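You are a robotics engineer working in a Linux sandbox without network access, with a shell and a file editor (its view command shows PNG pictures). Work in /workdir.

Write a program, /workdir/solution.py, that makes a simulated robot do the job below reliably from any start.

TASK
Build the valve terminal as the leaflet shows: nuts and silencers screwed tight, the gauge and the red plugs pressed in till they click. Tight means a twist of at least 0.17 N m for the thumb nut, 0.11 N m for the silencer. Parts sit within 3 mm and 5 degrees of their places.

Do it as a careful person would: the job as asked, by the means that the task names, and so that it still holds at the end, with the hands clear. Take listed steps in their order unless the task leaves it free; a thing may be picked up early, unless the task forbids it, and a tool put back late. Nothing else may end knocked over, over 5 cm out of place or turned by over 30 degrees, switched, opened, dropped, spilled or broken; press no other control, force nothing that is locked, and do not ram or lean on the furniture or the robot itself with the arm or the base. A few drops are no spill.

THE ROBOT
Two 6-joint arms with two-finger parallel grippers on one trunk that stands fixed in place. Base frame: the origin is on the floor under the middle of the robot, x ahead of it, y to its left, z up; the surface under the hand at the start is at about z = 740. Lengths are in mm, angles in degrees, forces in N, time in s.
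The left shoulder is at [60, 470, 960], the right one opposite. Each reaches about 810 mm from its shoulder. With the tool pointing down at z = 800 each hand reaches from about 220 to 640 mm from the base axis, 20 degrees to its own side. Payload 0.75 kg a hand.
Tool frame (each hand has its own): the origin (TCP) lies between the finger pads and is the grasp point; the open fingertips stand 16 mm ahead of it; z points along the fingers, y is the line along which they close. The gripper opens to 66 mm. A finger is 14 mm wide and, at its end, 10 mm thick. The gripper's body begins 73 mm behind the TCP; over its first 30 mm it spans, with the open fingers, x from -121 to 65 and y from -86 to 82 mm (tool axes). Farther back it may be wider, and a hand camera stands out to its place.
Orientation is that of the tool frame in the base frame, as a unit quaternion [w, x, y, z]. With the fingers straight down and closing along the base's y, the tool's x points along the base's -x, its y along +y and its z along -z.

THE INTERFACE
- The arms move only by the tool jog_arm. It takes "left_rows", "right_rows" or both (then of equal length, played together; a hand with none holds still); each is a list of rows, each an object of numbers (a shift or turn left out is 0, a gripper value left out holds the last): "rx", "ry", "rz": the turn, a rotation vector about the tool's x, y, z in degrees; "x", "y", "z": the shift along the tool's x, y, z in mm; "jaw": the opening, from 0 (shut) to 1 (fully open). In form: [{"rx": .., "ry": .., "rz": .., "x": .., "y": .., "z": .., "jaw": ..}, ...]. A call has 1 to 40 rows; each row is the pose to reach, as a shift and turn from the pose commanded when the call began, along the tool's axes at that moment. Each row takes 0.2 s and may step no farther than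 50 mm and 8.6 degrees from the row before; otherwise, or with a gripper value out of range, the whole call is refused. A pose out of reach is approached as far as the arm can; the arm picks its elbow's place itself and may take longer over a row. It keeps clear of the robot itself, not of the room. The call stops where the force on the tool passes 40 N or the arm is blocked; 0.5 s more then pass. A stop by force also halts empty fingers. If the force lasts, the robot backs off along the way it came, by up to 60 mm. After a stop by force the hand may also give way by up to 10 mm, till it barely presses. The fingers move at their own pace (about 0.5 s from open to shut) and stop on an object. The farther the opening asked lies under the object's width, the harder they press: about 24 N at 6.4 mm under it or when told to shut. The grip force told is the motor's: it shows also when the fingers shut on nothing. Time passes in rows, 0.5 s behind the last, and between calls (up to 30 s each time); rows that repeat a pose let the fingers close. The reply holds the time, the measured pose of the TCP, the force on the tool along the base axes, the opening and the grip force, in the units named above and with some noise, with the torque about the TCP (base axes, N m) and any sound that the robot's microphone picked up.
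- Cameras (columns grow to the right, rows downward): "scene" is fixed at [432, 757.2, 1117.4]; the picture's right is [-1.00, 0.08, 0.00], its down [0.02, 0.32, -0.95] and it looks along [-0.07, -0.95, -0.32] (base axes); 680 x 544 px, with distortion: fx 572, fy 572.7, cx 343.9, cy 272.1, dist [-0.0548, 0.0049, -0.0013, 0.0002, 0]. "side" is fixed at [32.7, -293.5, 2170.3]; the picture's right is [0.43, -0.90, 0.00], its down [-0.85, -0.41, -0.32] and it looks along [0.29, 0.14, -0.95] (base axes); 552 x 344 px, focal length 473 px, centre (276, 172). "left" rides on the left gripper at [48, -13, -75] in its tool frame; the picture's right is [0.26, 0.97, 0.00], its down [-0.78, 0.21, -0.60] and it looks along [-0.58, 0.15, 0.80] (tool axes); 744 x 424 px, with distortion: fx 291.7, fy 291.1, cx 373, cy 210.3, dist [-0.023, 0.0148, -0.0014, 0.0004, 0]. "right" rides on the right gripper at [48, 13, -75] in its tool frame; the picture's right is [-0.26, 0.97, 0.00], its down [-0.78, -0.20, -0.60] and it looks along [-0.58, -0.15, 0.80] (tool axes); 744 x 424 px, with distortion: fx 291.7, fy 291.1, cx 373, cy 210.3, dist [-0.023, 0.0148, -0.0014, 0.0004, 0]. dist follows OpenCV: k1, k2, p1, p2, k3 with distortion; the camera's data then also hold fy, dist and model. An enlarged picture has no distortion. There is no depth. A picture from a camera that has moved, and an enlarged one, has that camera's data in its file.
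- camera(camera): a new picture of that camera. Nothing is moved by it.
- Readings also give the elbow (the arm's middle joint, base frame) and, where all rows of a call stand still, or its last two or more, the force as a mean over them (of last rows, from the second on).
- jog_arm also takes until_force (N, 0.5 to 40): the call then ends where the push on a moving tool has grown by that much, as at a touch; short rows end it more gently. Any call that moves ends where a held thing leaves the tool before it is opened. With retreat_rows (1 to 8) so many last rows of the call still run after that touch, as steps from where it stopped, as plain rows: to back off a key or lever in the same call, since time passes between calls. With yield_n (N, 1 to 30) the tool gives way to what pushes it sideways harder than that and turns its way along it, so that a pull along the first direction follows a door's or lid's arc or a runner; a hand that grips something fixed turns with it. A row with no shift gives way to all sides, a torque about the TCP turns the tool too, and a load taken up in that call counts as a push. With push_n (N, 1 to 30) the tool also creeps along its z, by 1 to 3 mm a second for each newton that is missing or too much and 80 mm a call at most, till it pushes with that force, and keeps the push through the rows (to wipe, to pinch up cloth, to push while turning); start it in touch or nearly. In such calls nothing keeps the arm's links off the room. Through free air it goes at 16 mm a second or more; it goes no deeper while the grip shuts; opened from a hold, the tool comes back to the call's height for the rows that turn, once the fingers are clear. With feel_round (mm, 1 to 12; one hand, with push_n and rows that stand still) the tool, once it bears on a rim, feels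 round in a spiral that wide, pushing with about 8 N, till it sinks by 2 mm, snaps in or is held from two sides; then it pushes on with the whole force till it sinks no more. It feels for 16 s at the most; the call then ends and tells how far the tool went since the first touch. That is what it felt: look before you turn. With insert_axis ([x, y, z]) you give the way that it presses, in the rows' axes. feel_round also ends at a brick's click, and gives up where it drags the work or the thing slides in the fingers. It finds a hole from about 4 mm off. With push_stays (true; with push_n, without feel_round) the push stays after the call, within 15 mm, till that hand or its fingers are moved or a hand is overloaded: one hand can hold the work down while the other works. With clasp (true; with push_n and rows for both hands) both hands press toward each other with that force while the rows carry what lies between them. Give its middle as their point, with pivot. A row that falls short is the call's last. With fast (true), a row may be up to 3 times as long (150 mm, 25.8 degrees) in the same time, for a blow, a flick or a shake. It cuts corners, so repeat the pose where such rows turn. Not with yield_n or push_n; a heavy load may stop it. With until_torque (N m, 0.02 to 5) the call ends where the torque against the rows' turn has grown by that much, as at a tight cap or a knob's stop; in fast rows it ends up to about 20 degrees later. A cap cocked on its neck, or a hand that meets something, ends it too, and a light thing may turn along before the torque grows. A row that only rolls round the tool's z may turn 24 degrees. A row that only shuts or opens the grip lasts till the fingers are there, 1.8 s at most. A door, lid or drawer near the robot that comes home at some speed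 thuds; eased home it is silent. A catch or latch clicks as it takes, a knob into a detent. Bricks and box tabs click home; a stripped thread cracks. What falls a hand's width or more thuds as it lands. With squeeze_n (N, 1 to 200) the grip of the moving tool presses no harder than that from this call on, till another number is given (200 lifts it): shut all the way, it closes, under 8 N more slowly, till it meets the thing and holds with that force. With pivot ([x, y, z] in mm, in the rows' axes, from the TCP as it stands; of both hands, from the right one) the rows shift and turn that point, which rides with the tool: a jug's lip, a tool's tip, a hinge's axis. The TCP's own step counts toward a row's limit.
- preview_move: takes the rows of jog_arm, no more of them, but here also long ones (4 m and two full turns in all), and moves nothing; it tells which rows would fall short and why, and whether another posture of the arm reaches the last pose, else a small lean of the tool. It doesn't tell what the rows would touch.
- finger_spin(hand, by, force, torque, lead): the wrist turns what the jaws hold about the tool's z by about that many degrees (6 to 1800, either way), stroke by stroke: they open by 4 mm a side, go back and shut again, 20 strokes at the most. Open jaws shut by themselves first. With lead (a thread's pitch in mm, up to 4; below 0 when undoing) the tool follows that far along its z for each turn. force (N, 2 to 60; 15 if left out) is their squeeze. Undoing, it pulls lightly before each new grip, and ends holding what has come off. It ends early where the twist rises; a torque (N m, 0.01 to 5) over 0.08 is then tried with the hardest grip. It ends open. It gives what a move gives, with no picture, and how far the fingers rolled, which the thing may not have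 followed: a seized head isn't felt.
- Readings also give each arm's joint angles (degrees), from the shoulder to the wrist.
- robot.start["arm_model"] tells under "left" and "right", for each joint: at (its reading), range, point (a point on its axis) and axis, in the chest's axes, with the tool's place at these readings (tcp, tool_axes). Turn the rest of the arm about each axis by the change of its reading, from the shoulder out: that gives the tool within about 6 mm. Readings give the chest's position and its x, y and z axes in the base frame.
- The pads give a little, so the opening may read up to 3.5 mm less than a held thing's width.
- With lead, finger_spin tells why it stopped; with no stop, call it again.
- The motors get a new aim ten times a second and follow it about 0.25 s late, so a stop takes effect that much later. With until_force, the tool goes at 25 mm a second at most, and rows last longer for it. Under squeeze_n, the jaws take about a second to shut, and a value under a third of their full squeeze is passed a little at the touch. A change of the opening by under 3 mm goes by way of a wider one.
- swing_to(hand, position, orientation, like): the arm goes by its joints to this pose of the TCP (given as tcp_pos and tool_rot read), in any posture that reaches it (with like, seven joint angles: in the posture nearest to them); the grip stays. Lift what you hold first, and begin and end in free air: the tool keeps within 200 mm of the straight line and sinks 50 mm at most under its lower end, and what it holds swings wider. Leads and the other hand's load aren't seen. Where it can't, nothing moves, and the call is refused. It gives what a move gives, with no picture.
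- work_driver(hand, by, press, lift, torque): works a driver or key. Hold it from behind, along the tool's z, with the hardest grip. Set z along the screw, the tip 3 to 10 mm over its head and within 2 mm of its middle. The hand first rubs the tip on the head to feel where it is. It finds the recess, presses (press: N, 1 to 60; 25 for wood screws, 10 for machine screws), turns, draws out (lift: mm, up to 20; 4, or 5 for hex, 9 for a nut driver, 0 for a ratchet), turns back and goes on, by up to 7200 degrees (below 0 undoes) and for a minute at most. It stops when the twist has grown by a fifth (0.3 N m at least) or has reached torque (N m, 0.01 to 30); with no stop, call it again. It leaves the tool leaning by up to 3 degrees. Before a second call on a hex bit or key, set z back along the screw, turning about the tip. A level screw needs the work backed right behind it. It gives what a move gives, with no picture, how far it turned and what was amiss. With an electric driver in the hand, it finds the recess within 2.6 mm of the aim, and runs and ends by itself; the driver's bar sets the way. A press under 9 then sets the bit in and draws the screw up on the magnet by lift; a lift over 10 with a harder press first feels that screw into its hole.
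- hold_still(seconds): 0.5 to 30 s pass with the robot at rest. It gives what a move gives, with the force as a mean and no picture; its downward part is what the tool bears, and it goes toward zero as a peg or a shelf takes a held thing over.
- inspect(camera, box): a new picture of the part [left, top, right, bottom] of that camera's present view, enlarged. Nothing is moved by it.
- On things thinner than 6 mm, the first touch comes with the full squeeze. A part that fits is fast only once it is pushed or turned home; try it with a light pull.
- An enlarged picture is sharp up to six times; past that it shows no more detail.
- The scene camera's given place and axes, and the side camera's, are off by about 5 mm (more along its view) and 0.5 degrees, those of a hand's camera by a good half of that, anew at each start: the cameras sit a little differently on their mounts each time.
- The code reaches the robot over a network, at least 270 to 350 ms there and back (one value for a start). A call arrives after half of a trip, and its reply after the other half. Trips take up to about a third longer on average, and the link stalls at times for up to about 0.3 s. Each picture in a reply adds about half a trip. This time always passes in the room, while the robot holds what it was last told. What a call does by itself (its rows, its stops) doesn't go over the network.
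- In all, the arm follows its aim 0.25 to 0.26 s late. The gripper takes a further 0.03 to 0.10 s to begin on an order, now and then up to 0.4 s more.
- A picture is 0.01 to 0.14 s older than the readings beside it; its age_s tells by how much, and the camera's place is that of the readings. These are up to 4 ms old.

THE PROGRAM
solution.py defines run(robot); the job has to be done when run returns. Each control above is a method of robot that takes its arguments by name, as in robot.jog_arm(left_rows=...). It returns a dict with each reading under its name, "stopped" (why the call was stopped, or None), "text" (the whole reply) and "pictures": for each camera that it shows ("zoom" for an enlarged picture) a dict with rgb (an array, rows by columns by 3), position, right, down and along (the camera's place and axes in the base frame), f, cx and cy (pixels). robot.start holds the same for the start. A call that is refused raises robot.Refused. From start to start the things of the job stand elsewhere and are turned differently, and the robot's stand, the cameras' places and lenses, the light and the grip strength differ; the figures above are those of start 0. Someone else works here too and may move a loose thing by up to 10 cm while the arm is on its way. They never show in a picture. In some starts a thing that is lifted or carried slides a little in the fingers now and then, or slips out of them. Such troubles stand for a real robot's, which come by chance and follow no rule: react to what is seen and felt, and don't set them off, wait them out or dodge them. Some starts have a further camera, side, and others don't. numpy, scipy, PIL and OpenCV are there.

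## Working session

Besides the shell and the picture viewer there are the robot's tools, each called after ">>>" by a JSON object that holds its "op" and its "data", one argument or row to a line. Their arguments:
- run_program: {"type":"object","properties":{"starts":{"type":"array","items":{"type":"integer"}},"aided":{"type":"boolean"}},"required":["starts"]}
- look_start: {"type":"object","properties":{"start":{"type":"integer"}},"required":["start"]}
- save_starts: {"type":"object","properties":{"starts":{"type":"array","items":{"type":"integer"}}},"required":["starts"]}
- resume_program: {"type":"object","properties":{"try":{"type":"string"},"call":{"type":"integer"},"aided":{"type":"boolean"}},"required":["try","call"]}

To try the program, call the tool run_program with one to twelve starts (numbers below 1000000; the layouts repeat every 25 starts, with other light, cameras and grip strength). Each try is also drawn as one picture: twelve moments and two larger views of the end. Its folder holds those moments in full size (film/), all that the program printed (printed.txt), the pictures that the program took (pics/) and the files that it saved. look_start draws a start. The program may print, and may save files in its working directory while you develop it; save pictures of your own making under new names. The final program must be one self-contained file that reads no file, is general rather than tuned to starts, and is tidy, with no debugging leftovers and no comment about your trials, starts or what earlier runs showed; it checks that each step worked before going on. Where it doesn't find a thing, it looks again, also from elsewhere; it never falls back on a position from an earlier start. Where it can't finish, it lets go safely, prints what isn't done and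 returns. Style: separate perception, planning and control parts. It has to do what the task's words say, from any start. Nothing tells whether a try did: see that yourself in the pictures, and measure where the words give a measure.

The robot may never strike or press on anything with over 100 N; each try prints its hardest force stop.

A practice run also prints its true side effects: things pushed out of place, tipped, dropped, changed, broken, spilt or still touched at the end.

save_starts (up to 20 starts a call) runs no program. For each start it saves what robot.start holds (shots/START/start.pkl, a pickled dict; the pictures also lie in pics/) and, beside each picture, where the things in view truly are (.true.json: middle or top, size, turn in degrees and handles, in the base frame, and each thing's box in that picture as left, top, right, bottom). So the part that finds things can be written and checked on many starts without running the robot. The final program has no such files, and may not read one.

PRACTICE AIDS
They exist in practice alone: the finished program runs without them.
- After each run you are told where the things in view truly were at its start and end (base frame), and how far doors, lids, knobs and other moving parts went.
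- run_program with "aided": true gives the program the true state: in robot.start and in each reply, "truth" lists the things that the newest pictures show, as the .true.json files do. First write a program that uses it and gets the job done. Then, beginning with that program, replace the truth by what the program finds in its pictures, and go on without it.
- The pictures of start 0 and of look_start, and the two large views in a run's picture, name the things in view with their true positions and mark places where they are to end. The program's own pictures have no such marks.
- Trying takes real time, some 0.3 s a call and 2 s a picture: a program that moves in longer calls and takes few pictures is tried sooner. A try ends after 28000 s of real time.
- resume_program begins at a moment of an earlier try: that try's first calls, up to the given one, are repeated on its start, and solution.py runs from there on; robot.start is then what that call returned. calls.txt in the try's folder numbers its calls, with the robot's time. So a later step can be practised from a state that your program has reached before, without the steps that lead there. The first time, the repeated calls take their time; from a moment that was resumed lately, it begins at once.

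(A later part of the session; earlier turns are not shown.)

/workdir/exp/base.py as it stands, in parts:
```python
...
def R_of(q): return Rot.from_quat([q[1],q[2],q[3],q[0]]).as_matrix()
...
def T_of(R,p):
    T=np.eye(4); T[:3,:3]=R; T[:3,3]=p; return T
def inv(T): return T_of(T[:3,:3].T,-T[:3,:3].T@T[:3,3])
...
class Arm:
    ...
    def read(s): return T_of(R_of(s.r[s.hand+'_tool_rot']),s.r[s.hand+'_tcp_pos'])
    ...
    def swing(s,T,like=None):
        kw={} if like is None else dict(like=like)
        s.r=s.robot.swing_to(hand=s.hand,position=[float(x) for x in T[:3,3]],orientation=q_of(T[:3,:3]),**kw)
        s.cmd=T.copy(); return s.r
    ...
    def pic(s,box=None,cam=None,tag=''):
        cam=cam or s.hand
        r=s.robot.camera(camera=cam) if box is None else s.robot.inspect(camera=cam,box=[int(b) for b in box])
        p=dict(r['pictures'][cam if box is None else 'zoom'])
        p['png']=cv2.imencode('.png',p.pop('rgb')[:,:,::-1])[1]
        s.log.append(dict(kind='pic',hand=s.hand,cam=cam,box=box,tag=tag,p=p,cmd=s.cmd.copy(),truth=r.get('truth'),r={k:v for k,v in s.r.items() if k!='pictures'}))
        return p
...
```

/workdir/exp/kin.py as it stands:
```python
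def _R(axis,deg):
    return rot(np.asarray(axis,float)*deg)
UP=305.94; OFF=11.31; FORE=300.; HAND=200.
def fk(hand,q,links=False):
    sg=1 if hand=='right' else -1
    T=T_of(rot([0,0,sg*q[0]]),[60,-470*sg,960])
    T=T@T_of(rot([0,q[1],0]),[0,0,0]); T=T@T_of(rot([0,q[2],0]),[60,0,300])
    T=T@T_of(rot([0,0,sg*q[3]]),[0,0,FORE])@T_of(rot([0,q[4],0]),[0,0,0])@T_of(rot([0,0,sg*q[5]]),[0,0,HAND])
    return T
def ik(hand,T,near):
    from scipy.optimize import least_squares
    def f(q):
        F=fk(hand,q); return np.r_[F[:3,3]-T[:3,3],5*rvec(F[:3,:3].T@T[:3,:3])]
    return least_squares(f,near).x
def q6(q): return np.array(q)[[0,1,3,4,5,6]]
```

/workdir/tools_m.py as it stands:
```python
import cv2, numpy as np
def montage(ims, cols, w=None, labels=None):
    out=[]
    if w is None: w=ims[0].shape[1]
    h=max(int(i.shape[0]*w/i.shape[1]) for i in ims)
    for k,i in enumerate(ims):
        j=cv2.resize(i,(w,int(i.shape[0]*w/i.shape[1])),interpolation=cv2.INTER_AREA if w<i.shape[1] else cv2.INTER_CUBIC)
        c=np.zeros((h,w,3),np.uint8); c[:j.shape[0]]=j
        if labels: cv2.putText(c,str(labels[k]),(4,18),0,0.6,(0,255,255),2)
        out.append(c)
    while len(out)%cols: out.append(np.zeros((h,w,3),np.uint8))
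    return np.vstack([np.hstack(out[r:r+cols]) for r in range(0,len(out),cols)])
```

View /workdir/tmp/a.png

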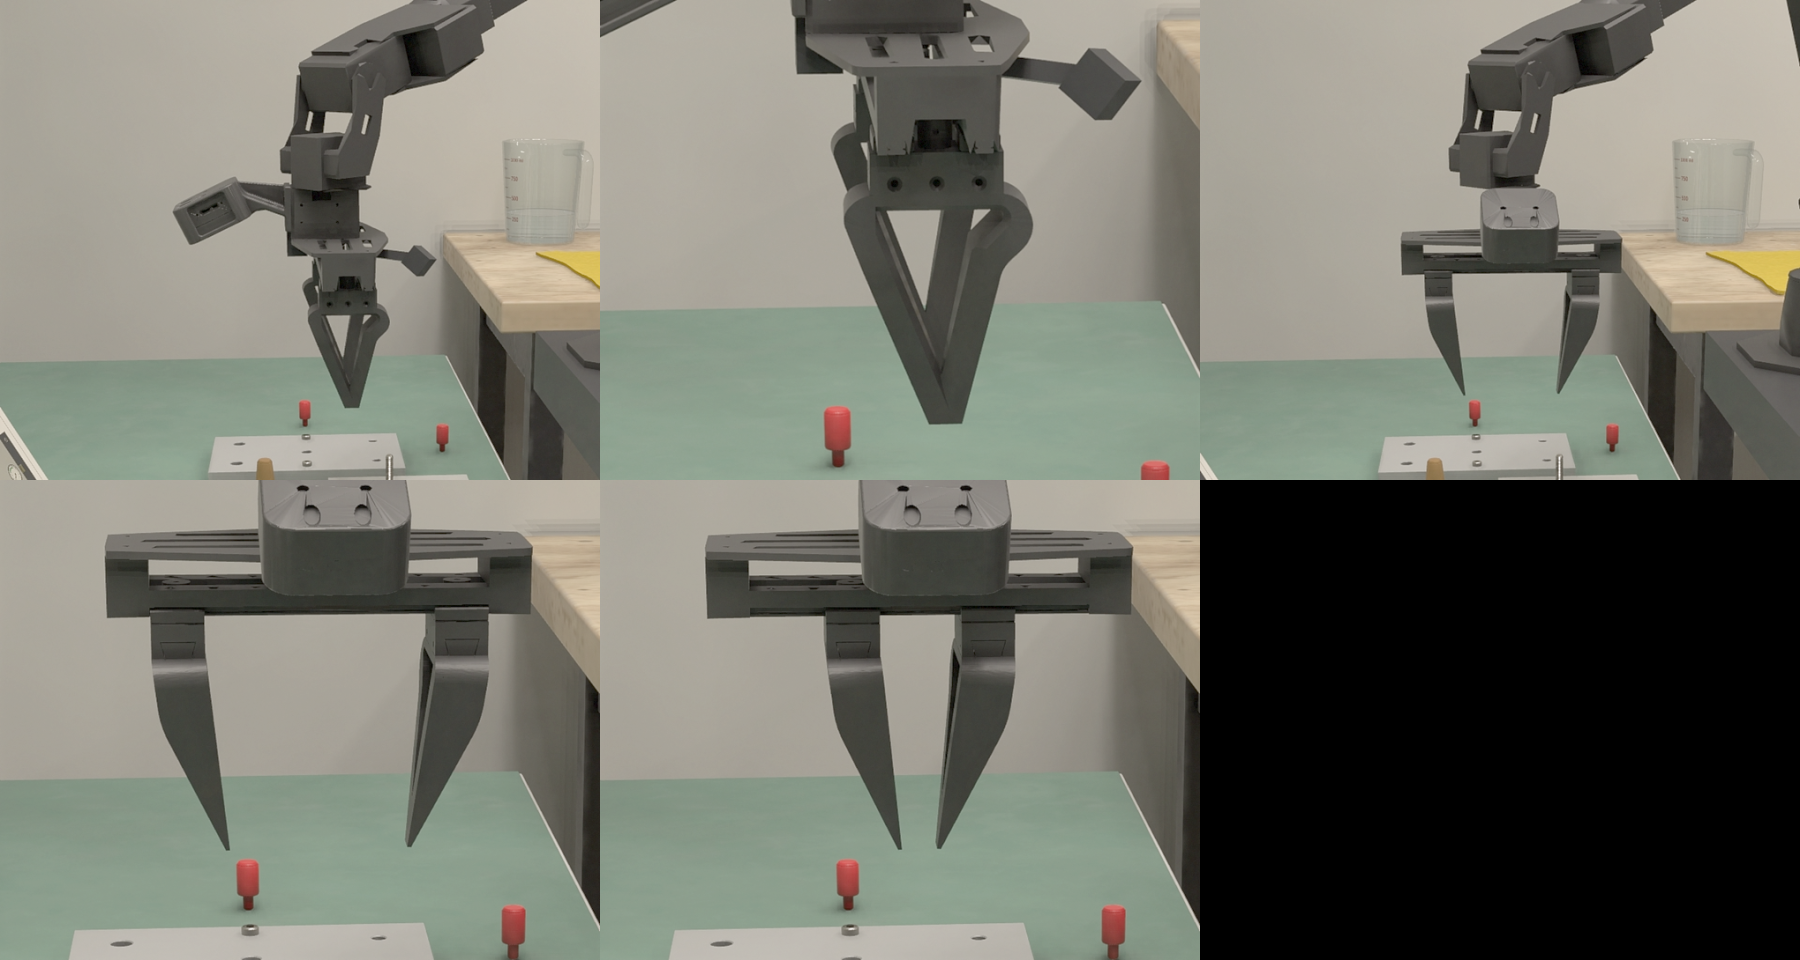

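View /workdir/tmp/b.png

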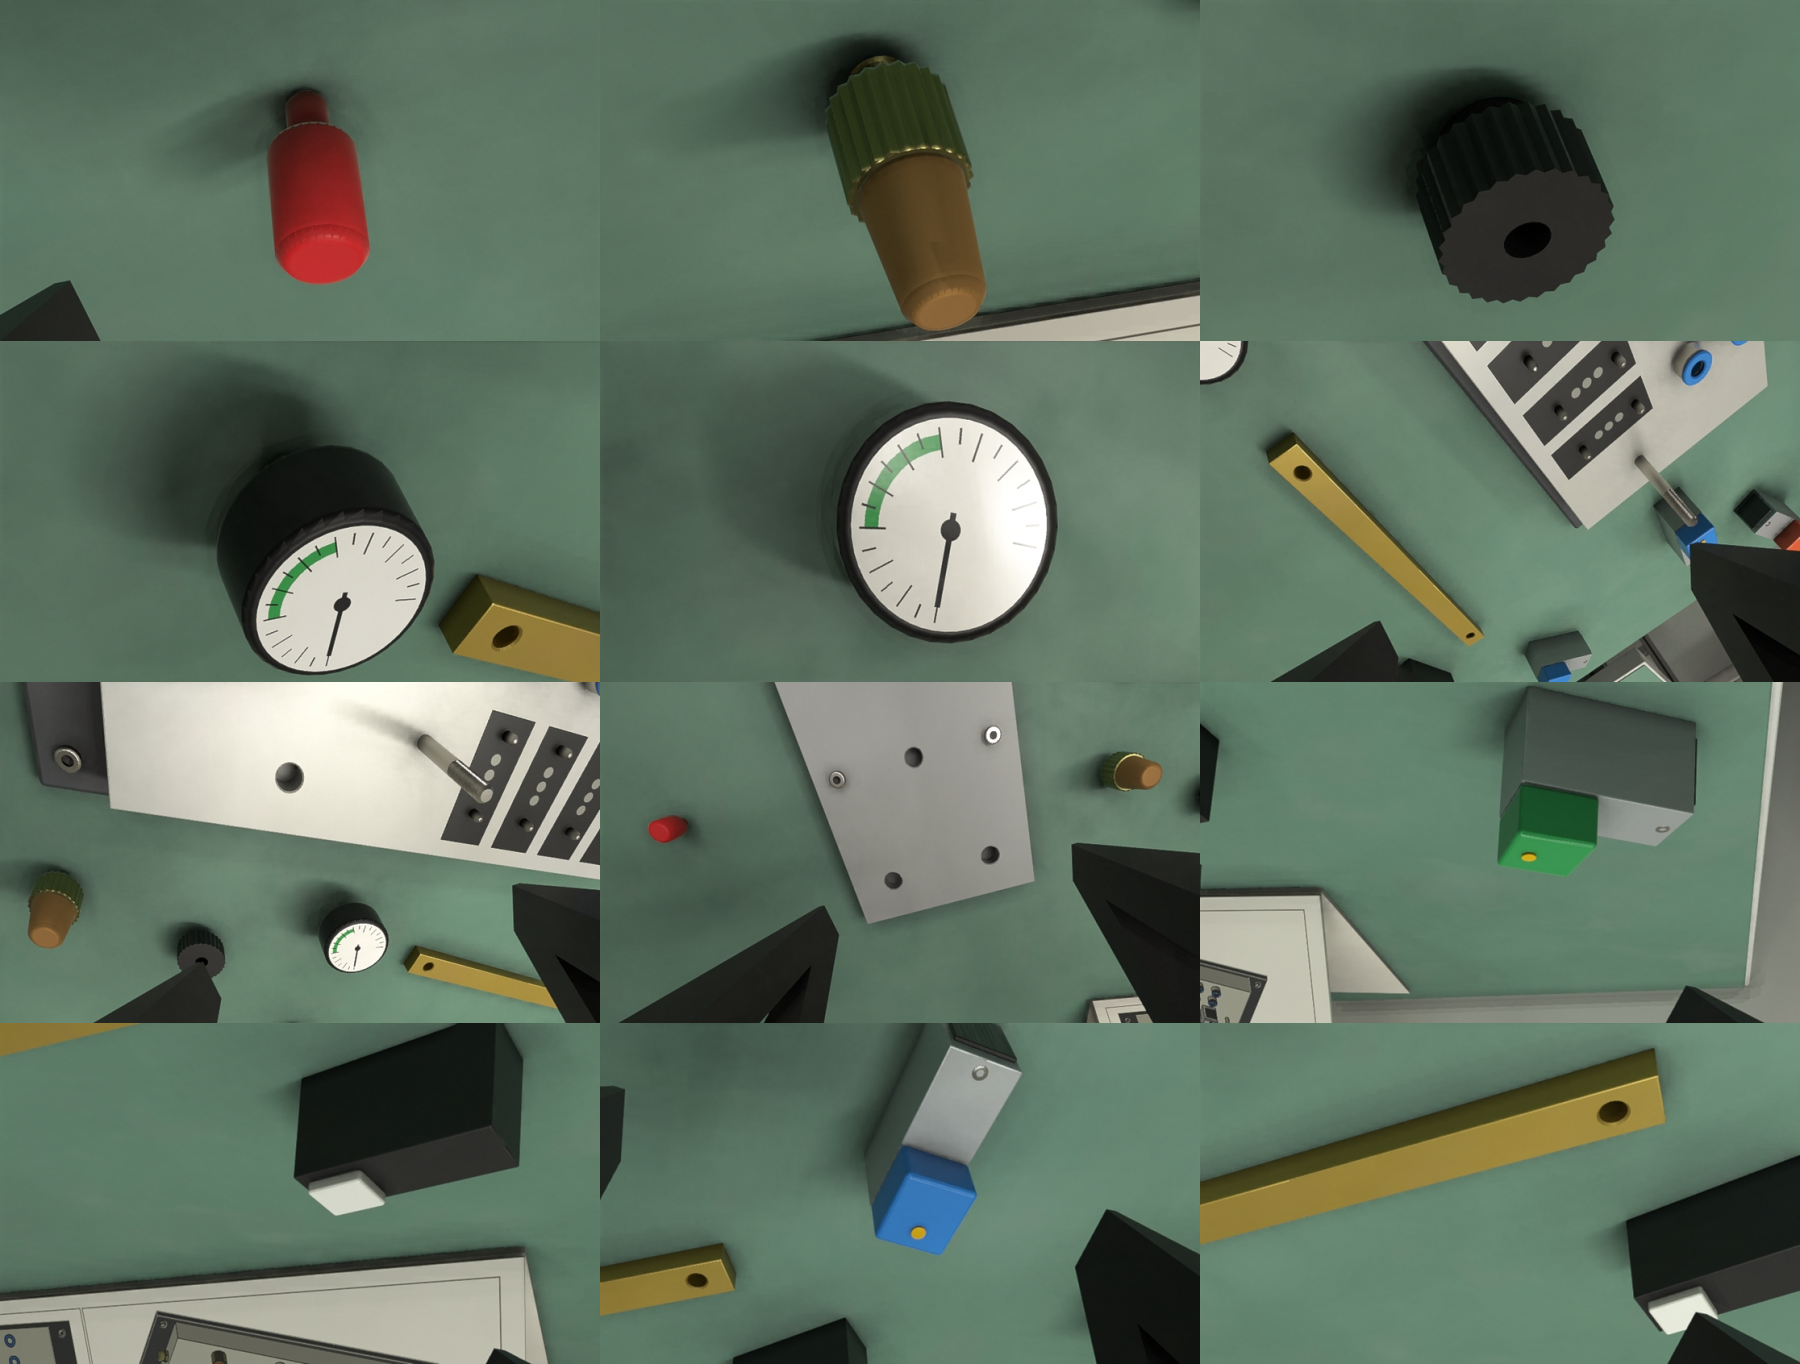

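```bash
cd /workdir
mkdir -p src; cat > src/10_geometry.py <<'E'
import itertools
from dataclasses import dataclass, field

import cv2
import numpy as np
from scipy.spatial.transform import Rotation


# ======================================================================================
# Geometry: poses are 4 x 4 matrices; lengths in mm, angles in degrees
# ======================================================================================

X, Y, Z = np.eye(3)


def turn(vector):
    """Rotation matrix of a rotation vector in degrees."""
    return cv2.Rodrigues(np.radians(np.asarray(vector, float)))[0]


def turn_vector(rotation):
    return np.degrees(Rotation.from_matrix(rotation).as_rotvec())


def pose(position=(0, 0, 0), rotation=None):
    result = np.eye(4)
    result[:3, 3] = position
    if rotation is not None:
        result[:3, :3] = rotation
    return result


def turned(vector):
    return pose(rotation=turn(vector))


def inverse(frame):
    back = frame[:3, :3].T
    return pose(-back @ frame[:3, 3], back)


def apply(frame, points):
    return np.asarray(points, float) @ frame[:3, :3].T + frame[:3, 3]


def moved(frame, shift):
    return pose(shift) @ frame


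def twist_pose(twist):
    """Pose of six numbers: a shift and a rotation vector."""
    return pose(twist[:3], turn(twist[3:]))


def pose_twist(frame):
    return np.r_[frame[:3, 3], turn_vector(frame[:3, :3])]


def unit(vector):
    return vector / np.maximum(np.linalg.norm(vector, axis=-1, keepdims=True), 1e-9)


def angle_between(a, b):
    return float(np.degrees(np.arccos(np.clip(unit(a) @ unit(b), -1, 1))))


def heading(vector):
    return float(np.degrees(np.arctan2(vector[1], vector[0])))


def wrap(angle):
    return (angle + 180.0) % 360.0 - 180.0


@dataclass
class Solid:
    """A convex piece between two parallel polygons whose corners run anticlockwise about z."""
    bottom: np.ndarray
    top: np.ndarray
    colour: tuple
    painted: bool = False


def rectangle(x, y, z):
    return np.array([[x[0], y[0], z], [x[1], y[0], z], [x[1], y[1], z], [x[0], y[1], z]], float)


def circle(radius, z, at=(0, 0), corners=24):
    angles = np.arange(corners) * 2 * np.pi / corners
    radius = radius * 2 / (1 + np.cos(np.pi / corners))
    return np.c_[at[0] + radius * np.cos(angles), at[1] + radius * np.sin(angles), np.full(corners, z)]


def block(x, y, z, colour):
    return Solid(rectangle(x, y, z[0]), rectangle(x, y, z[1]), colour)


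def rod(radius, z, colour, at=(0, 0), top_radius=None, corners=24):
    return Solid(circle(radius, z[0], at, corners), circle(top_radius or radius, z[1], at, corners), colour)


def paint(outline, colour):
    """A flat mark, such as a gasket or the mouth of a hole, on a level face."""
    return Solid(outline - 0.02 * Z, outline + 0.05 * Z, colour, painted=True)


class Shape:
    """A union of convex solids: casts rays, lists its visible edges and tells distances."""

    def __init__(self, solids):
        self.solids = solids
        most = max(len(solid.top) for solid in solids) + 2
        planes, ends, sides, owners = [], [], [], []
        for index, solid in enumerate(solids):
            low, high = solid.bottom, solid.top
            count = len(low)
            this, after = np.arange(count), (np.arange(count) + 1) % count
            normals = np.r_[unit(np.cross(low[after] - low, high - low)), [-Z, Z]]
            faces = np.c_[normals, -np.sum(normals * np.r_[low, low[:1], high[:1]], axis=1)]
            planes.append(faces[np.minimum(np.arange(most), count + 1)])
            lid = np.full(count, count + 1)
            groups = [(high, high[after], lid if solid.painted else this, lid)]
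            if not solid.painted:
                groups += [(low, low[after], this, lid - 1), (low[after], high[after], this, after)]
            for start, end, first, second in groups:
                ends.append(np.stack([start, end], 1))
                sides.append(np.stack([faces[first], faces[second]], 1))
                owners.append(np.full(count, index))
        self.planes = np.array(planes)
        self.edge_ends, self.edge_sides, self.edge_owner = map(np.concatenate, (ends, sides, owners))
        bend = np.sum(self.edge_sides[:, 0, :3] * self.edge_sides[:, 1, :3], axis=1)
        self.edge_sharp = (bend < 0.5) | (bend > 0.99999)
        corners = [np.r_[solid.bottom, solid.top] for solid in solids]
        self.corners = np.concatenate(corners)
        self.centres = np.array([points.mean(0) for points in corners])
        self.radii = np.array([np.linalg.norm(points - points.mean(0), axis=1).max() for points in corners])
        self.colours = np.array([solid.colour for solid in solids], float)
        self.middle = (self.corners.min(0) + self.corners.max(0)) / 2
        self.radius = float(np.linalg.norm(self.corners - self.middle, axis=1).max())

    def cast(self, origin, rays):
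        """For each ray: the multiple of it at which it first hits, the solid hit and the normal there."""
        depth = np.full(len(rays), np.inf)
        solid = np.full(len(rays), -1)
        normal = np.zeros((len(rays), 3))
        towards = self.centres - origin
        ahead = unit(rays) @ towards.T
        ray, piece = np.nonzero((np.sum(towards ** 2, 1) - ahead ** 2 < self.radii ** 2) & (ahead > -self.radii))
        if len(ray) == 0:
            return depth, solid, normal
        height = (self.planes[..., :3] @ origin + self.planes[..., 3])[piece]
        slope = np.einsum("nfk,nk->nf", self.planes[piece, :, :3], rays[ray])
        slope[slope == 0] = 1e-12
        crossing = -height / slope
        entries = np.where(slope < 0, crossing, -np.inf)
        face = entries.argmax(1)
        enter = entries[np.arange(len(face)), face]
        hit = np.nonzero((enter < np.where(slope > 0, crossing, np.inf).min(1)) & (enter > 0))[0]
        hit = hit[np.argsort(-enter[hit])]
        depth[ray[hit]] = enter[hit]
        solid[ray[hit]] = piece[hit]
        normal[ray[hit]] = self.planes[piece[hit], face[hit], :3]
        return depth, solid, normal

    def facing_edges(self, eye):
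        """Indices of the outline and of the sharp edges that face the eye."""
        facing = self.edge_sides[..., :3] @ eye + self.edge_sides[..., 3] > 0
        return np.nonzero((facing[:, 0] != facing[:, 1]) | (facing.all(1) & self.edge_sharp))[0]

    def distance(self, points, within):
        """The least distance of the points from the shape (negative inside), capped at `within`."""
        points = points[np.linalg.norm(points - self.middle, axis=1) < self.radius + within]
        gaps = np.linalg.norm(points[:, None] - self.centres, axis=2)
        point, piece = np.nonzero(gaps < self.radii + within)
        if len(point) == 0:
            return within
        heights = np.einsum("nfk,nk->nf", self.planes[piece, :, :3], points[point]) + self.planes[piece, :, 3]
        return min(within, float(heights.max(1).min()))


@dataclass
class Body:
    shape: Shape
    frame: np.ndarray
E
cat > src/30_fit.py <<'E'


# ======================================================================================
# Perception: pictures, and fitting a shape's edges to them
# ======================================================================================

COLOUR_AXES = np.array([[1 / 3, 1 / 3, 1 / 3], [0.8, -0.8, 0], [-0.4, -0.4, 0.8]], np.float32)


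class Picture:
    """A picture without distortion. `frame` is the camera's pose: x right, y down, z along."""

    def __init__(self, data):
        self.f, self.centre = float(data["f"]), np.array([data["cx"], data["cy"]], float)
        rgb = np.ascontiguousarray(data["rgb"][..., :3])
        if data.get("dist") is not None:
            lens = np.array([[self.f, 0, data["cx"] - 0.5], [0, data["fy"], data["cy"] - 0.5], [0, 0, 1]])
            plain = np.array([[self.f, 0, data["cx"] - 0.5], [0, self.f, data["cy"] - 0.5], [0, 0, 1]])
            maps = cv2.initUndistortRectifyMap(lens, np.array(data["dist"]), None, plain, rgb.shape[1::-1], cv2.CV_32F)
            rgb = cv2.remap(rgb, *maps, cv2.INTER_CUBIC, borderMode=cv2.BORDER_REPLICATE)
        self.centre -= 0.5
        self.rgb = rgb
        self.size = np.array(rgb.shape[1::-1])
        axes = np.column_stack([data["right"], data["down"], data["along"]])
        self.frame = pose(data["position"], Rotation.from_matrix(axes).as_matrix())
        self._blurred = {}

    def project(self, points):
        """Pixels of points given in the camera's frame."""
        return points[..., :2] / np.maximum(points[..., 2:], 1e-3) * self.f + self.centre

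    def rays(self, pixels):
        flat = (pixels - self.centre) / self.f
        return np.concatenate([flat, np.ones_like(flat[..., :1])], -1)

    def shows(self, pixels, margin=0.0):
        return np.all((pixels >= margin) & (pixels <= self.size - 1 - margin), axis=-1)

    def colours_at(self, pixels, blur):
        """Brightness and two colour differences at a two-dimensional array of pixels."""
        if blur not in self._blurred:
            self._blurred[blur] = cv2.GaussianBlur(self.rgb.astype(np.float32) @ COLOUR_AXES.T, (0, 0), blur)
        pixels = pixels.astype(np.float32)
        return cv2.remap(self._blurred[blur], pixels, None, cv2.INTER_LINEAR, borderMode=cv2.BORDER_REPLICATE)


@dataclass
class Hits:
    depth: np.ndarray
    body: np.ndarray
    solid: np.ndarray
    normal: np.ndarray
    colour: np.ndarray


def cast_rays(bodies, rays):
    """What rays from the camera meet first; the bodies' frames are given in the camera's frame."""
    count = len(rays)
    hits = Hits(np.full(count, np.inf), np.full(count, -1), np.full(count, -1), np.zeros((count, 3)),
                np.zeros((count, 3)))
    for index, body in enumerate(bodies):
        rotation = body.frame[:3, :3]
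        depth, solid, normal = body.shape.cast(-body.frame[:3, 3] @ rotation, rays @ rotation)
        nearer = depth < hits.depth
        hits.depth[nearer], hits.body[nearer], hits.solid[nearer] = depth[nearer], index, solid[nearer]
        hits.normal[nearer] = normal[nearer] @ rotation.T
        hits.colour[nearer] = body.shape.colours[solid[nearer]]
    return hits


def expected_colours(hits, up):
    """The colours that hits should show, and by how much the light may change their brightness."""
    level = np.clip(hits.normal @ up, 0, 1)
    colours = hits.colour @ COLOUR_AXES.T * (0.62 + 0.38 * level)[:, None]
    return colours, colours[:, 0] * (0.3 - 0.18 * level) + 4


@dataclass
class EdgeSamples:
    """Points on a shape's visible edges, with the change of colour that is expected across each."""
    edge: np.ndarray
    share: np.ndarray
    points: np.ndarray
    pixels: np.ndarray
    normals: np.ndarray
    contrast: np.ndarray

    def pick(self, chosen):
        return EdgeSamples(*(values[chosen] for values in vars(self).values()))


def sample_edges(picture, body, others, up, step, guard):
    """Samples the body's edges, leaving out what is hidden or lies within `guard` pixels of a nearer thing."""
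    shape = body.shape
    edges = shape.facing_edges(inverse(body.frame)[:3, 3])
    ends = apply(body.frame, shape.edge_ends[edges])
    lengths = np.linalg.norm(ends[:, 1] - ends[:, 0], axis=1) * picture.f / np.maximum(ends[..., 2].mean(1), 40)
    along = np.r_[0, np.cumsum(lengths)]
    marks = np.arange(step / 2, along[-1], step)
    which = np.searchsorted(along, marks) - 1
    share = (marks - along[which]) / lengths[which]
    direction = ends[which, 1] - ends[which, 0]
    seen = ends[which, 0] + share[:, None] * direction
    pixels = picture.project(seen)
    tangent = picture.project(seen + 0.1 * unit(direction)) - pixels
    normals = unit(tangent[:, ::-1] * [1, -1])
    samples = EdgeSamples(edges[which], share, apply(inverse(body.frame), seen), pixels, normals, seen)
    samples = samples.pick((seen[:, 2] > 15) & picture.shows(pixels, 4))
    if len(samples.edge) > 1500:
        samples = samples.pick(np.linspace(0, len(samples.edge) - 1, 1500).astype(int))
    count, depth = len(samples.edge), samples.contrast[:, 2]
    offsets = np.array([-1.0, 1.0, 0.0, -guard, guard])[:, None, None]
    hits = cast_rays([body] + others, picture.rays((samples.pixels + offsets * samples.normals).reshape(-1, 2)))
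    colours, doubt = expected_colours(hits, up)
    colours, doubt = colours.reshape(5, count, 3), doubt.reshape(5, count)
    owner, solid, near = hits.body.reshape(5, count), hits.solid.reshape(5, count), hits.depth.reshape(5, count)
    normal = hits.normal.reshape(5, count, 3)
    visible = (near[2] > depth - 0.4) & ((owner[:2] == 0) & (solid[:2] == shape.edge_owner[samples.edge])).any(0)
    visible &= ~((owner[3:] > 0) & (near[3:] < depth - 2 - 3 * guard * depth / picture.f)).any(0)
    contrast = colours[1] - colours[0]
    visible &= (np.abs(contrast).sum(1) > 6) | (np.sum(normal[0] * normal[1], 1) < 0.5)
    contrast[:, 0] = np.sign(contrast[:, 0]) * np.maximum(np.abs(contrast[:, 0]) - 0.8 * (doubt[0] + doubt[1]), 0)
    contrast[(owner[:2] < 0).any(0)] = 0
    samples.contrast = contrast
    return samples.pick(visible)


def edge_response(picture, samples, pixels, pitch):
    """How strongly the picture shows each sample's edge at pixels (samples x places x 2), from 0 to 1."""
    across = samples.normals[:, None] * pitch
    change = picture.colours_at(pixels + across, 0.8 * pitch) - picture.colours_at(pixels - across, 0.8 * pitch)
    known = np.linalg.norm(samples.contrast, axis=1) > 10
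    signed = np.einsum("npk,nk->np", change, unit(samples.contrast))
    strength = np.where(known[:, None], np.maximum(signed, 0), 0.6 * np.linalg.norm(change, axis=2))
    return strength / (strength + 12)


def find_edges(picture, samples, pitch, reach):
    """The three best edges across each sample: their offsets in pixels and their strengths."""
    offsets = np.arange(-reach - 1, reach + 2) * pitch
    response = edge_response(picture, samples, samples.pixels[:, None] + offsets[:, None] * samples.normals[:, None],
                             pitch)
    before, here, after = response[:, :-2], response[:, 1:-1], response[:, 2:]
    peaks = np.where((here > before) & (here >= after) & (here > 0.17), here, 0)
    places = offsets[1:-1] + pitch * 0.5 * (before - after) / np.minimum(before - 2 * here + after, -1e-6)
    best = np.argsort(-peaks, axis=1)[:, :3]
    strengths = np.take_along_axis(peaks, best, 1)
    return np.where(strengths > 0, np.take_along_axis(places, best, 1), 1e3), strengths


def best_shift(picture, samples, pitch, reach):
    """The shift of all samples within the picture at which they meet the most edges."""
    samples = samples.pick(np.linspace(0, len(samples.edge) - 1, min(len(samples.edge), 250)).astype(int))
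    line = np.arange(-int(reach / pitch), int(reach / pitch) + 1) * pitch
    shifts = np.stack(np.meshgrid(line, line), -1).reshape(-1, 2)
    scores = edge_response(picture, samples, samples.pixels[:, None] + shifts, pitch).mean(0)
    return shifts[np.argmax(scores * (1 - 0.15 * np.sum(shifts ** 2, 1) / reach ** 2))]


def pixel_jacobian(picture, frame, points, normals):
    """How far points move along their normals in the picture for a twist in the body's frame."""
    seen = apply(frame, points)
    pull = np.c_[normals, -np.sum(normals * seen[:, :2], 1) / seen[:, 2]] * (picture.f / seen[:, 2:])
    pull = pull @ frame[:3, :3]
    return np.c_[pull, np.radians(np.cross(points, pull))]


@dataclass
class Fit:
    """A shape's pose in the camera's frame; `information` is what the pictures alone tell of its twist."""
    frame: np.ndarray
    information: np.ndarray
    support: float
    samples: int


def fit_shape(pictures, shape, guess, prior, others, up, slack):
    """Fits the shape to pictures taken from one place.

    `guess` is its pose in the camera's frame, `prior` the covariance of a twist about that pose, `others`
    are the bodies round it, and `slack` (mm) is how far to the side it is looked for."""
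    frame, weight_of_prior = guess, np.linalg.inv(prior)
    distance = max(apply(guess, shape.middle)[2], 60)
    sharpest = max(picture.f for picture in pictures)
    coarse = np.clip(slack * sharpest / distance / 6, 1, max(1, min(shape.radius, 25) * sharpest / distance / 12))
    pitches = [2 ** level for level in range(int(round(np.log2(coarse))), -1, -1)]
    samples = sample_edges(pictures[0], Body(shape, frame), others, up, 3, 2)
    if len(samples.edge) > 10 and slack * pictures[0].f / distance > 4:
        pitch = max(1, int(pitches[0] * pictures[0].f / sharpest))
        shift = best_shift(pictures[0], samples, pitch, min(slack * pictures[0].f / distance, 25 * pitch))
        frame = moved(frame, np.r_[shift, 0] * np.median(apply(frame, samples.points)[:, 2]) / pictures[0].f)
    information, support, count = np.zeros((6, 6)), 0.0, 0
    for pitch, reach in [(pitches[0], 6)] + [(pitch, 4) for pitch in pitches] + [(1, 3)]:
        found = []
        for picture in pictures:
            own = max(1, int(round(pitch * picture.f / sharpest)))
            samples = sample_edges(picture, Body(shape, frame), others, up, 3, 2 + own * reach / 2)
            if len(samples.edge):
                found.append((picture, samples, own, *find_edges(picture, samples, own, reach)))
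        if not found:
            return Fit(guess, np.zeros((6, 6)), 0.0, 0)
        for tolerance in reach * np.array([0.6, 0.45, 0.35, 0.3]):
            information, pull, agreeing, count = np.zeros((6, 6)), np.zeros(6), 0.0, 0
            for picture, samples, own, offsets, strengths in found:
                now = np.sum((picture.project(apply(frame, samples.points)) - samples.pixels) * samples.normals, 1)
                misses = offsets - now[:, None]
                scale = np.maximum(tolerance * own, 0.12 * picture.f / distance)
                weights = strengths / (1 + (misses / scale) ** 2) ** 2
                chosen = weights.argmax(1)[:, None]
                miss, weight = np.take_along_axis(misses, chosen, 1)[:, 0], np.take_along_axis(weights, chosen, 1)[:, 0]
                noise = 0.5 * own + 0.1 * picture.f / distance
                weight = weight * min(1.0, 60 / len(miss)) / noise ** 2
                jacobian = pixel_jacobian(picture, frame, samples.points, samples.normals)
                information += jacobian.T @ (jacobian * weight[:, None])
                pull += jacobian.T @ (miss * weight)
                clear = np.linalg.norm(samples.contrast, axis=1) > 10
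                agreeing += np.sum(clear & (np.abs(miss) < 1.2 + 0.35 * picture.f / distance))
                count += int(clear.sum())
            away = pose_twist(inverse(guess) @ frame)
            frame = frame @ twist_pose(np.linalg.solve(information + weight_of_prior, pull - weight_of_prior @ away))
            support = agreeing / max(count, 1)
    return Fit(frame, information, float(support), count)
E
cat > exp/dims.py <<'E'
GREEN_MAT=(92,128,105); ALU=(185,185,178); DARK=(62,62,62); BLACK=(32,32,32); BLUE=(55,115,195); STEEL=(150,150,140)
BRASS=(165,135,55); WHITE=(215,215,205); RED=(175,35,38); HOLE=(85,85,80)
MAN=dict(x0=-84.5,x1=34,y0=-204,y1=110,gw=10.5,gl=26,px0=-19,px1=12,ph=8,pr=2,fx0=-48,fx1=-72,fh=11,fr=7.5,fi=3.6,fb=9,sx=-10,sy=90,sh=55,hx0=12,hx1=-66,hy=-140,hr=5.3,gx=-27,gy=-180,gr=4.5,d0=2,d1=-4,d2=-10,dr=2.2,H=24,bx0=-88,bx1=38,by0=-226,by1=132)
def manifold(d):
    g=type('D',(),d); s=[block((g.x0,g.x1),(g.y0,g.y1),(-g.H,0),ALU),block((g.bx0,g.bx1),(g.by0,g.by1),(-30,-g.H),(66,66,68))]
    for y in (56,28,0,-28,-56):
        s.append(paint(rectangle((-g.gl,g.gl),(y-g.gw,y+g.gw),0),DARK))
        for x in (g.d0,g.d1,g.d2): s.append(paint(circle(g.dr,0.05,(x,y),12),(150,150,145)))
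        for x in (g.px0,g.px1): s.append(rod(g.pr,(0,g.ph),(80,80,76),(x,y),1.2,12))
        for x in (g.fx0,g.fx1):
            s+= [rod(7,(0,g.fb),(190,190,182),(x,y),corners=16),rod(g.fr,(g.fb,g.fh),BLUE,(x,y)),paint(circle(g.fi,g.fh,(x,y),16),(70,75,85))]
    for y in (g.sy,-g.sy): s.append(rod(3,(0,g.sh),STEEL,(g.sx,y),corners=16))
    for x,y,r in ((g.hx0,g.hy,g.hr),(g.hx1,g.hy,g.hr),(g.gx,g.gy,g.gr)): s.append(paint(circle(r,0,(x,y)),HOLE))
    return Shape(s)
TABLE=Shape([block((-2000,2000),(-2000,2000),(-20,0),GREEN_MAT)])
def draw(pic,bodies,others=[],up=np.array([0,-0.6,-0.8]),scale=1,im=None):
    im=cv2.resize(pic.rgb[:,:,::-1],None,fx=scale,fy=scale,interpolation=cv2.INTER_CUBIC).copy()
    for i,b in enumerate(bodies):
        s=sample_edges(pic,b,bodies[:i]+bodies[i+1:]+others,up,3,1)
        for p,c in zip(s.pixels,s.contrast):
            q=np.round((p+.5)*scale-.5).astype(int); im[q[1],q[0]]=(0,255,255) if np.linalg.norm(c)>10 else (255,0,255)
    return im
def load(e):
    p=dict(e['p']); p['rgb']=cv2.imdecode(p['png'],1)[:,:,::-1]; return Picture(p)
def finger(sign,w,g):
    def ring(z,hw,a,b):
        y=(w/2+a,w/2+b) if sign>0 else (-w/2-b,-w/2-a)
        return rectangle((-hw,hw),y,z)
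    return [Solid(ring(-34,g['w1'],g['i1'],g['o1']),ring(g['z0'],g['w0'],g['i0'],g['o0']),BLACK),Solid(ring(-58,30,g['i1']+2,27),ring(-34,g['w1'],g['i1'],g['o1']),BLACK)]
FING=dict(z0=16,w0=5.2,i0=0,o0=1.5,w1=23,i1=5,o1=25)
def fingers(w,g=FING): return Shape(finger(1,w,g)+finger(-1,w,g))
E
cat > tmp/a4.py <<'E'
import pickle,time
for f in ['src/10_geometry.py','src/30_fit.py','exp/dims.py']: exec(open(f).read())
exec(open('exp/base.py').read()); exec(open('exp/kin.py').read())
from tools_m import *
log=pickle.load(open('runs/005_start0/log.pkl','rb'))
pics=[e for e in log if e['kind']=='pic' and e['tag']=='cal']
M=pose([380,-86,770]); sh=manifold(MAN); ims=[]; out=[]
for k,e in enumerate(pics):
    p=load(e); h=e['hand']; Tt=T_of(R_of(e['r'][h+'_tool_rot']),e['r'][h+'_tcp_pos'])
    C=inverse(p.frame); up=C[:3,2]
    others=[Body(TABLE,C@pose([0,0,740])),Body(fingers(66),C@Tt)]
    t=time.time()
    best=None
    for yaw in (0,-3,3):
        f=fit_shape([p],sh,C@M@turned([0,0,yaw]),np.diag([20,20,20,4,4,4.])**2,others,up,22)
        if best is None or f.support>best.support: best=f
    f=best
    true=M@inverse(f.frame)
    Ttrue=true@C@Tt
    print(k,h,f'{f.support:.2f} {f.samples}',(Ttrue[:3,3]-Tt[:3,3]).round(1),turn_vector(Ttrue[:3,:3]@Tt[:3,:3].T).round(1),q6(e['r'][h+'_joint angles']),np.sqrt(np.diag(np.linalg.inv(f.information+1e-6*np.eye(6)))),round(time.time()-t,2))
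    ims.append(draw(p,[Body(sh,f.frame),others[1]],others[:1],up)); out.append((e,f))
cv2.imwrite('tmp/a.png',montage([ims[i] for i in (0,1,8,12,20,29)],2))
pickle.dump([(e,f.frame,f.support,f.samples) for e,f in out],open('tmp/fits5.pkl','wb'))
E
./py tmp/a4.py
```

```text
0 right 0.95 824 [ 4.9 -1.1 -8. ] [-0.7 -0.7  1.5] [45.7 24.2 96.6  0.1 59.6 45.6] [0.11 0.1  0.18 0.1  0.31 0.08] 1.13
1 right 0.96 785 [ 5.5 -0.  -9.1] [-0.7 -0.9  1.4] [52.4 24.4 85.2 -0.7 52.3 52.7] [0.15 0.11 0.41 0.29 0.29 0.12] 0.69
2 right 0.89 843 [ 2.5  0.6 -7. ] [-0.4 -0.6  1.4] [50.6 39.4 70.4 -0.1 70.  95. ] [0.11 0.14 0.34 0.3  0.31 0.1 ] 0.98
3 right 0.87 812 [ 1.9  2.1 -9.6] [-0.7 -1.3  1.6] [ 58.9  17.6 109.3  -5.4  33.1 107.9] [0.2  0.11 0.29 0.16 0.31 0.13] 0.96
4 right 0.97 896 [ 2.2  3.4 -6.6] [-0.4 -0.5  1.7] [ 51.4  23.5  97.8   0.   58.6 141. ] [0.13 0.13 0.42 0.19 0.29 0.1 ] 0.95
5 right 0.99 965 [ 2.4  3.4 -7. ] [-0.5 -0.6  1.5] [ 48.1  23.5  86.1   6.4  63.7 135.7] [0.13 0.13 0.54 0.23 0.45 0.09] 0.85
6 right 0.95 856 [ 3.   0.1 -6.5] [-0.4 -0.5  1.3] [48.2 32.7 67.8  0.1 79.4 93.6] [0.14 0.18 0.68 0.39 0.48 0.1 ] 0.79
7 right 0.96 648 [-0.2  1.6 -9.7] [-1.1 -2.2  1.4] [ 48.    6.9 109.8  -4.2  51.8  94.9] [0.3  0.11 0.68 0.28 0.47 0.13] 0.59
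8 right 0.96 1042 [ 4.3 -1.8 -7.3] [-0.4 -1.   1.2] [54.9 30.6 65.7 -0.1 83.6 55.3] [0.16 0.14 0.48 0.19 0.4  0.09] 0.89
9 right 0.92 1028 [ 5.3 -1.  -8. ] [-0.7 -0.8  1.5] [48.2 16.  98.8 -1.7 58.2 48.8] [0.13 0.11 0.25 0.13 0.3  0.09] 1.0
10 right 0.97 781 [ 7.  -1.7 -5.7] [-0.7 -0.8  1.4] [43.3 21.  88.1  0.  70.7 -1.5] [0.1  0.25 0.53 0.35 0.4  0.1 ] 0.91
11 right 1.00 466 [ 8.4  1.5 -5.3] [-1.6 -0.6  1.1] [ 56.5  26.5  89.9 -20.4  49.4  23.2] [0.38 0.23 0.78 0.37 0.42 0.27] 0.56
12 right 0.98 999 [10.1  1.3 -6. ] [-0.9 -0.2  1.5] [ 47.3  16.  101.6  -0.1  63.2 -42.8] [0.13 0.29 0.42 0.22 0.29 0.11] 0.85
13 right 0.92 1054 [10.4  1.3 -5.9] [-0.8 -0.2  1.6] [ 47.9  10.7 110.3  -3.2  55.9 -40.3] [0.15 0.32 0.39 0.2  0.3  0.11] 0.9
14 right 0.96 862 [ 5.1 -0.1 -6.3] [-1.1 -1.5  1.3] [46.8 18.2 91.3  0.1 70.4  1.4] [0.12 0.21 0.45 0.31 0.39 0.12] 1.2
15 right 0.93 869 [ 8.1  0.1 -8.6] [-0.8 -0.   1.7] [ 40.4  22.8  97.9  13.9  47.8 -13.1] [0.13 0.29 0.49 0.33 0.35 0.12] 1.22
16 right 0.86 1018 [ 4.8 -1.4 -7.4] [-0.4 -0.8  1.4] [56.1 33.6 69.6 -0.3 76.7 56.1] [0.14 0.13 0.39 0.16 0.35 0.08] 1.06
17 right 0.91 1048 [ 5.5 -1.4 -8.2] [-0.5 -0.7  1.3] [54.  29.1 71.3  2.7 70.2 53.4] [0.15 0.13 0.45 0.18 0.34 0.09] 1.0
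18 left 0.95 712 [  7.3 -14.8 -11.1] [ 0.6 -7.2 -4.2] [56.4 35.7 59.6  0.2 84.2 56.4] [0.23 0.2  0.55 0.3  0.35 0.14] 0.95
19 left 0.92 294 [ 10.7 -14.8  -9.2] [ 1.  -6.2 -3.9] [53.9 36.6 55.2 -0.6 85.2 54. ] [0.25 0.21 0.79 0.3  0.54 0.13] 0.36
20 left 0.73 407 [  7.5 -17.4  -9.1] [ 2.  -5.7 -6.1] [51.2 41.6 65.   0.  72.5  6.3] [0.19 0.25 0.66 0.48 0.35 0.15] 1.07
21 left 1.00 320 [  0.1 -23.6  -2.2] [ 1.5 -6.8 -6.7] [ 51.3  40.8  71.6 -12.5  47.6  13. ] [0.09 0.6  0.56 0.35 0.47 0.18] 0.6
22 left 0.37 771 [ 16.3  -5.  -10.9] [ 1.6  0.3 -4.6] [ 53.7  43.1  57.7  -0.1  78.6 -35.6] [0.22 0.81 0.96 0.5  0.77 0.2 ] 0.92
23 left 0.43 560 [18.2 -9.  23.5] [ 5.3 -0.8 -4.5] [ 54.2  45.3  47.9  -5.6  77.3 -34.9] [0.22 0.72 1.23 0.53 0.71 0.12] 0.88
24 left 0.81 550 [  4.9 -17.5 -12. ] [ 0.2 -7.2 -5.3] [60.  31.3 74.2 -0.5 76.  15.1] [0.27 0.29 0.47 0.27 0.38 0.14] 0.79
25 left 1.00 404 [  5.7 -19.7  -4.4] [ 1.4 -6.8 -4. ] [56.9 44.6 44.8 -6.4 79.7 12.4] [0.28 0.46 1.08 0.49 0.3  0.17] 0.52
26 left 0.62 546 [  6.  -15.7 -10.6] [ 0.2 -6.3 -6.3] [59.6 34.5 81.1 -0.4 66.1 59.6] [0.24 0.21 0.49 0.34 0.35 0.16] 0.95
27 left 0.92 935 [  6.1 -15.  -10.3] [ 0.7 -7.2 -5.2] [55.5 32.1 75.1  2.7 69.2 54.7] [0.19 0.2  0.36 0.2  0.38 0.12] 1.07
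28 left 0.96 432 [  9.3  -6.5 -12. ] [-3.1 -5.7 -4.6] [54.2 48.4 50.7  0.  80.7 98.9] [0.3  0.15 0.96 0.53 0.27 0.18] 0.64
29 left 0.89 598 [  6.1 -13.2  -9.8] [ 0.6 -7.1 -4.3] [54.9 36.6 62.   5.1 69.8 98.7] [0.2  0.11 0.64 0.51 0.45 0.15] 0.58
30 left 0.84 279 [  7.5   8.2 -15.9] [-8.6 -6.6 -4.5] [ 56.5  34.5  68.8   0.   77.9 146.3] [0.46 0.17 1.41 0.58 0.64 0.21] 0.34
31 left 0.95 956 [  0.9 -11.4 -12.1] [ 0.1 -7.7 -4.7] [ 56.7  34.   72.5  12.4  57.2 141.8] [0.13 0.13 0.49 0.5  0.43 0.13] 0.84
32 left 0.82 413 [  7.4 -12.5 -11.4] [ 0.2 -6.7 -6. ] [ 55.8  35.1  76.3   0.2  67.7 101. ] [0.41 0.11 0.51 0.24 0.51 0.18] 0.51
33 left 0.90 767 [  3.7 -12.9 -11.5] [ 0.5 -7.5 -5.6] [55.6 35.4 76.8  6.3 59.8 98.1] [0.24 0.1  0.39 0.3  0.42 0.16] 0.79
34 left 0.94 598 [  8.4 -14.6 -11.1] [ 0.6 -6.8 -3.9] [55.6 41.8 50.6  0.4 87.1 56.3] [0.19 0.14 0.48 0.29 0.62 0.14] 0.56
35 left 0.75 753 [  3.7 -16.9  -9.1] [-0.  -6.6 -6.3] [58.6 33.9 82.6  1.  55.6 58. ] [0.16 0.17 0.29 0.23 0.28 0.12] 1.1
```

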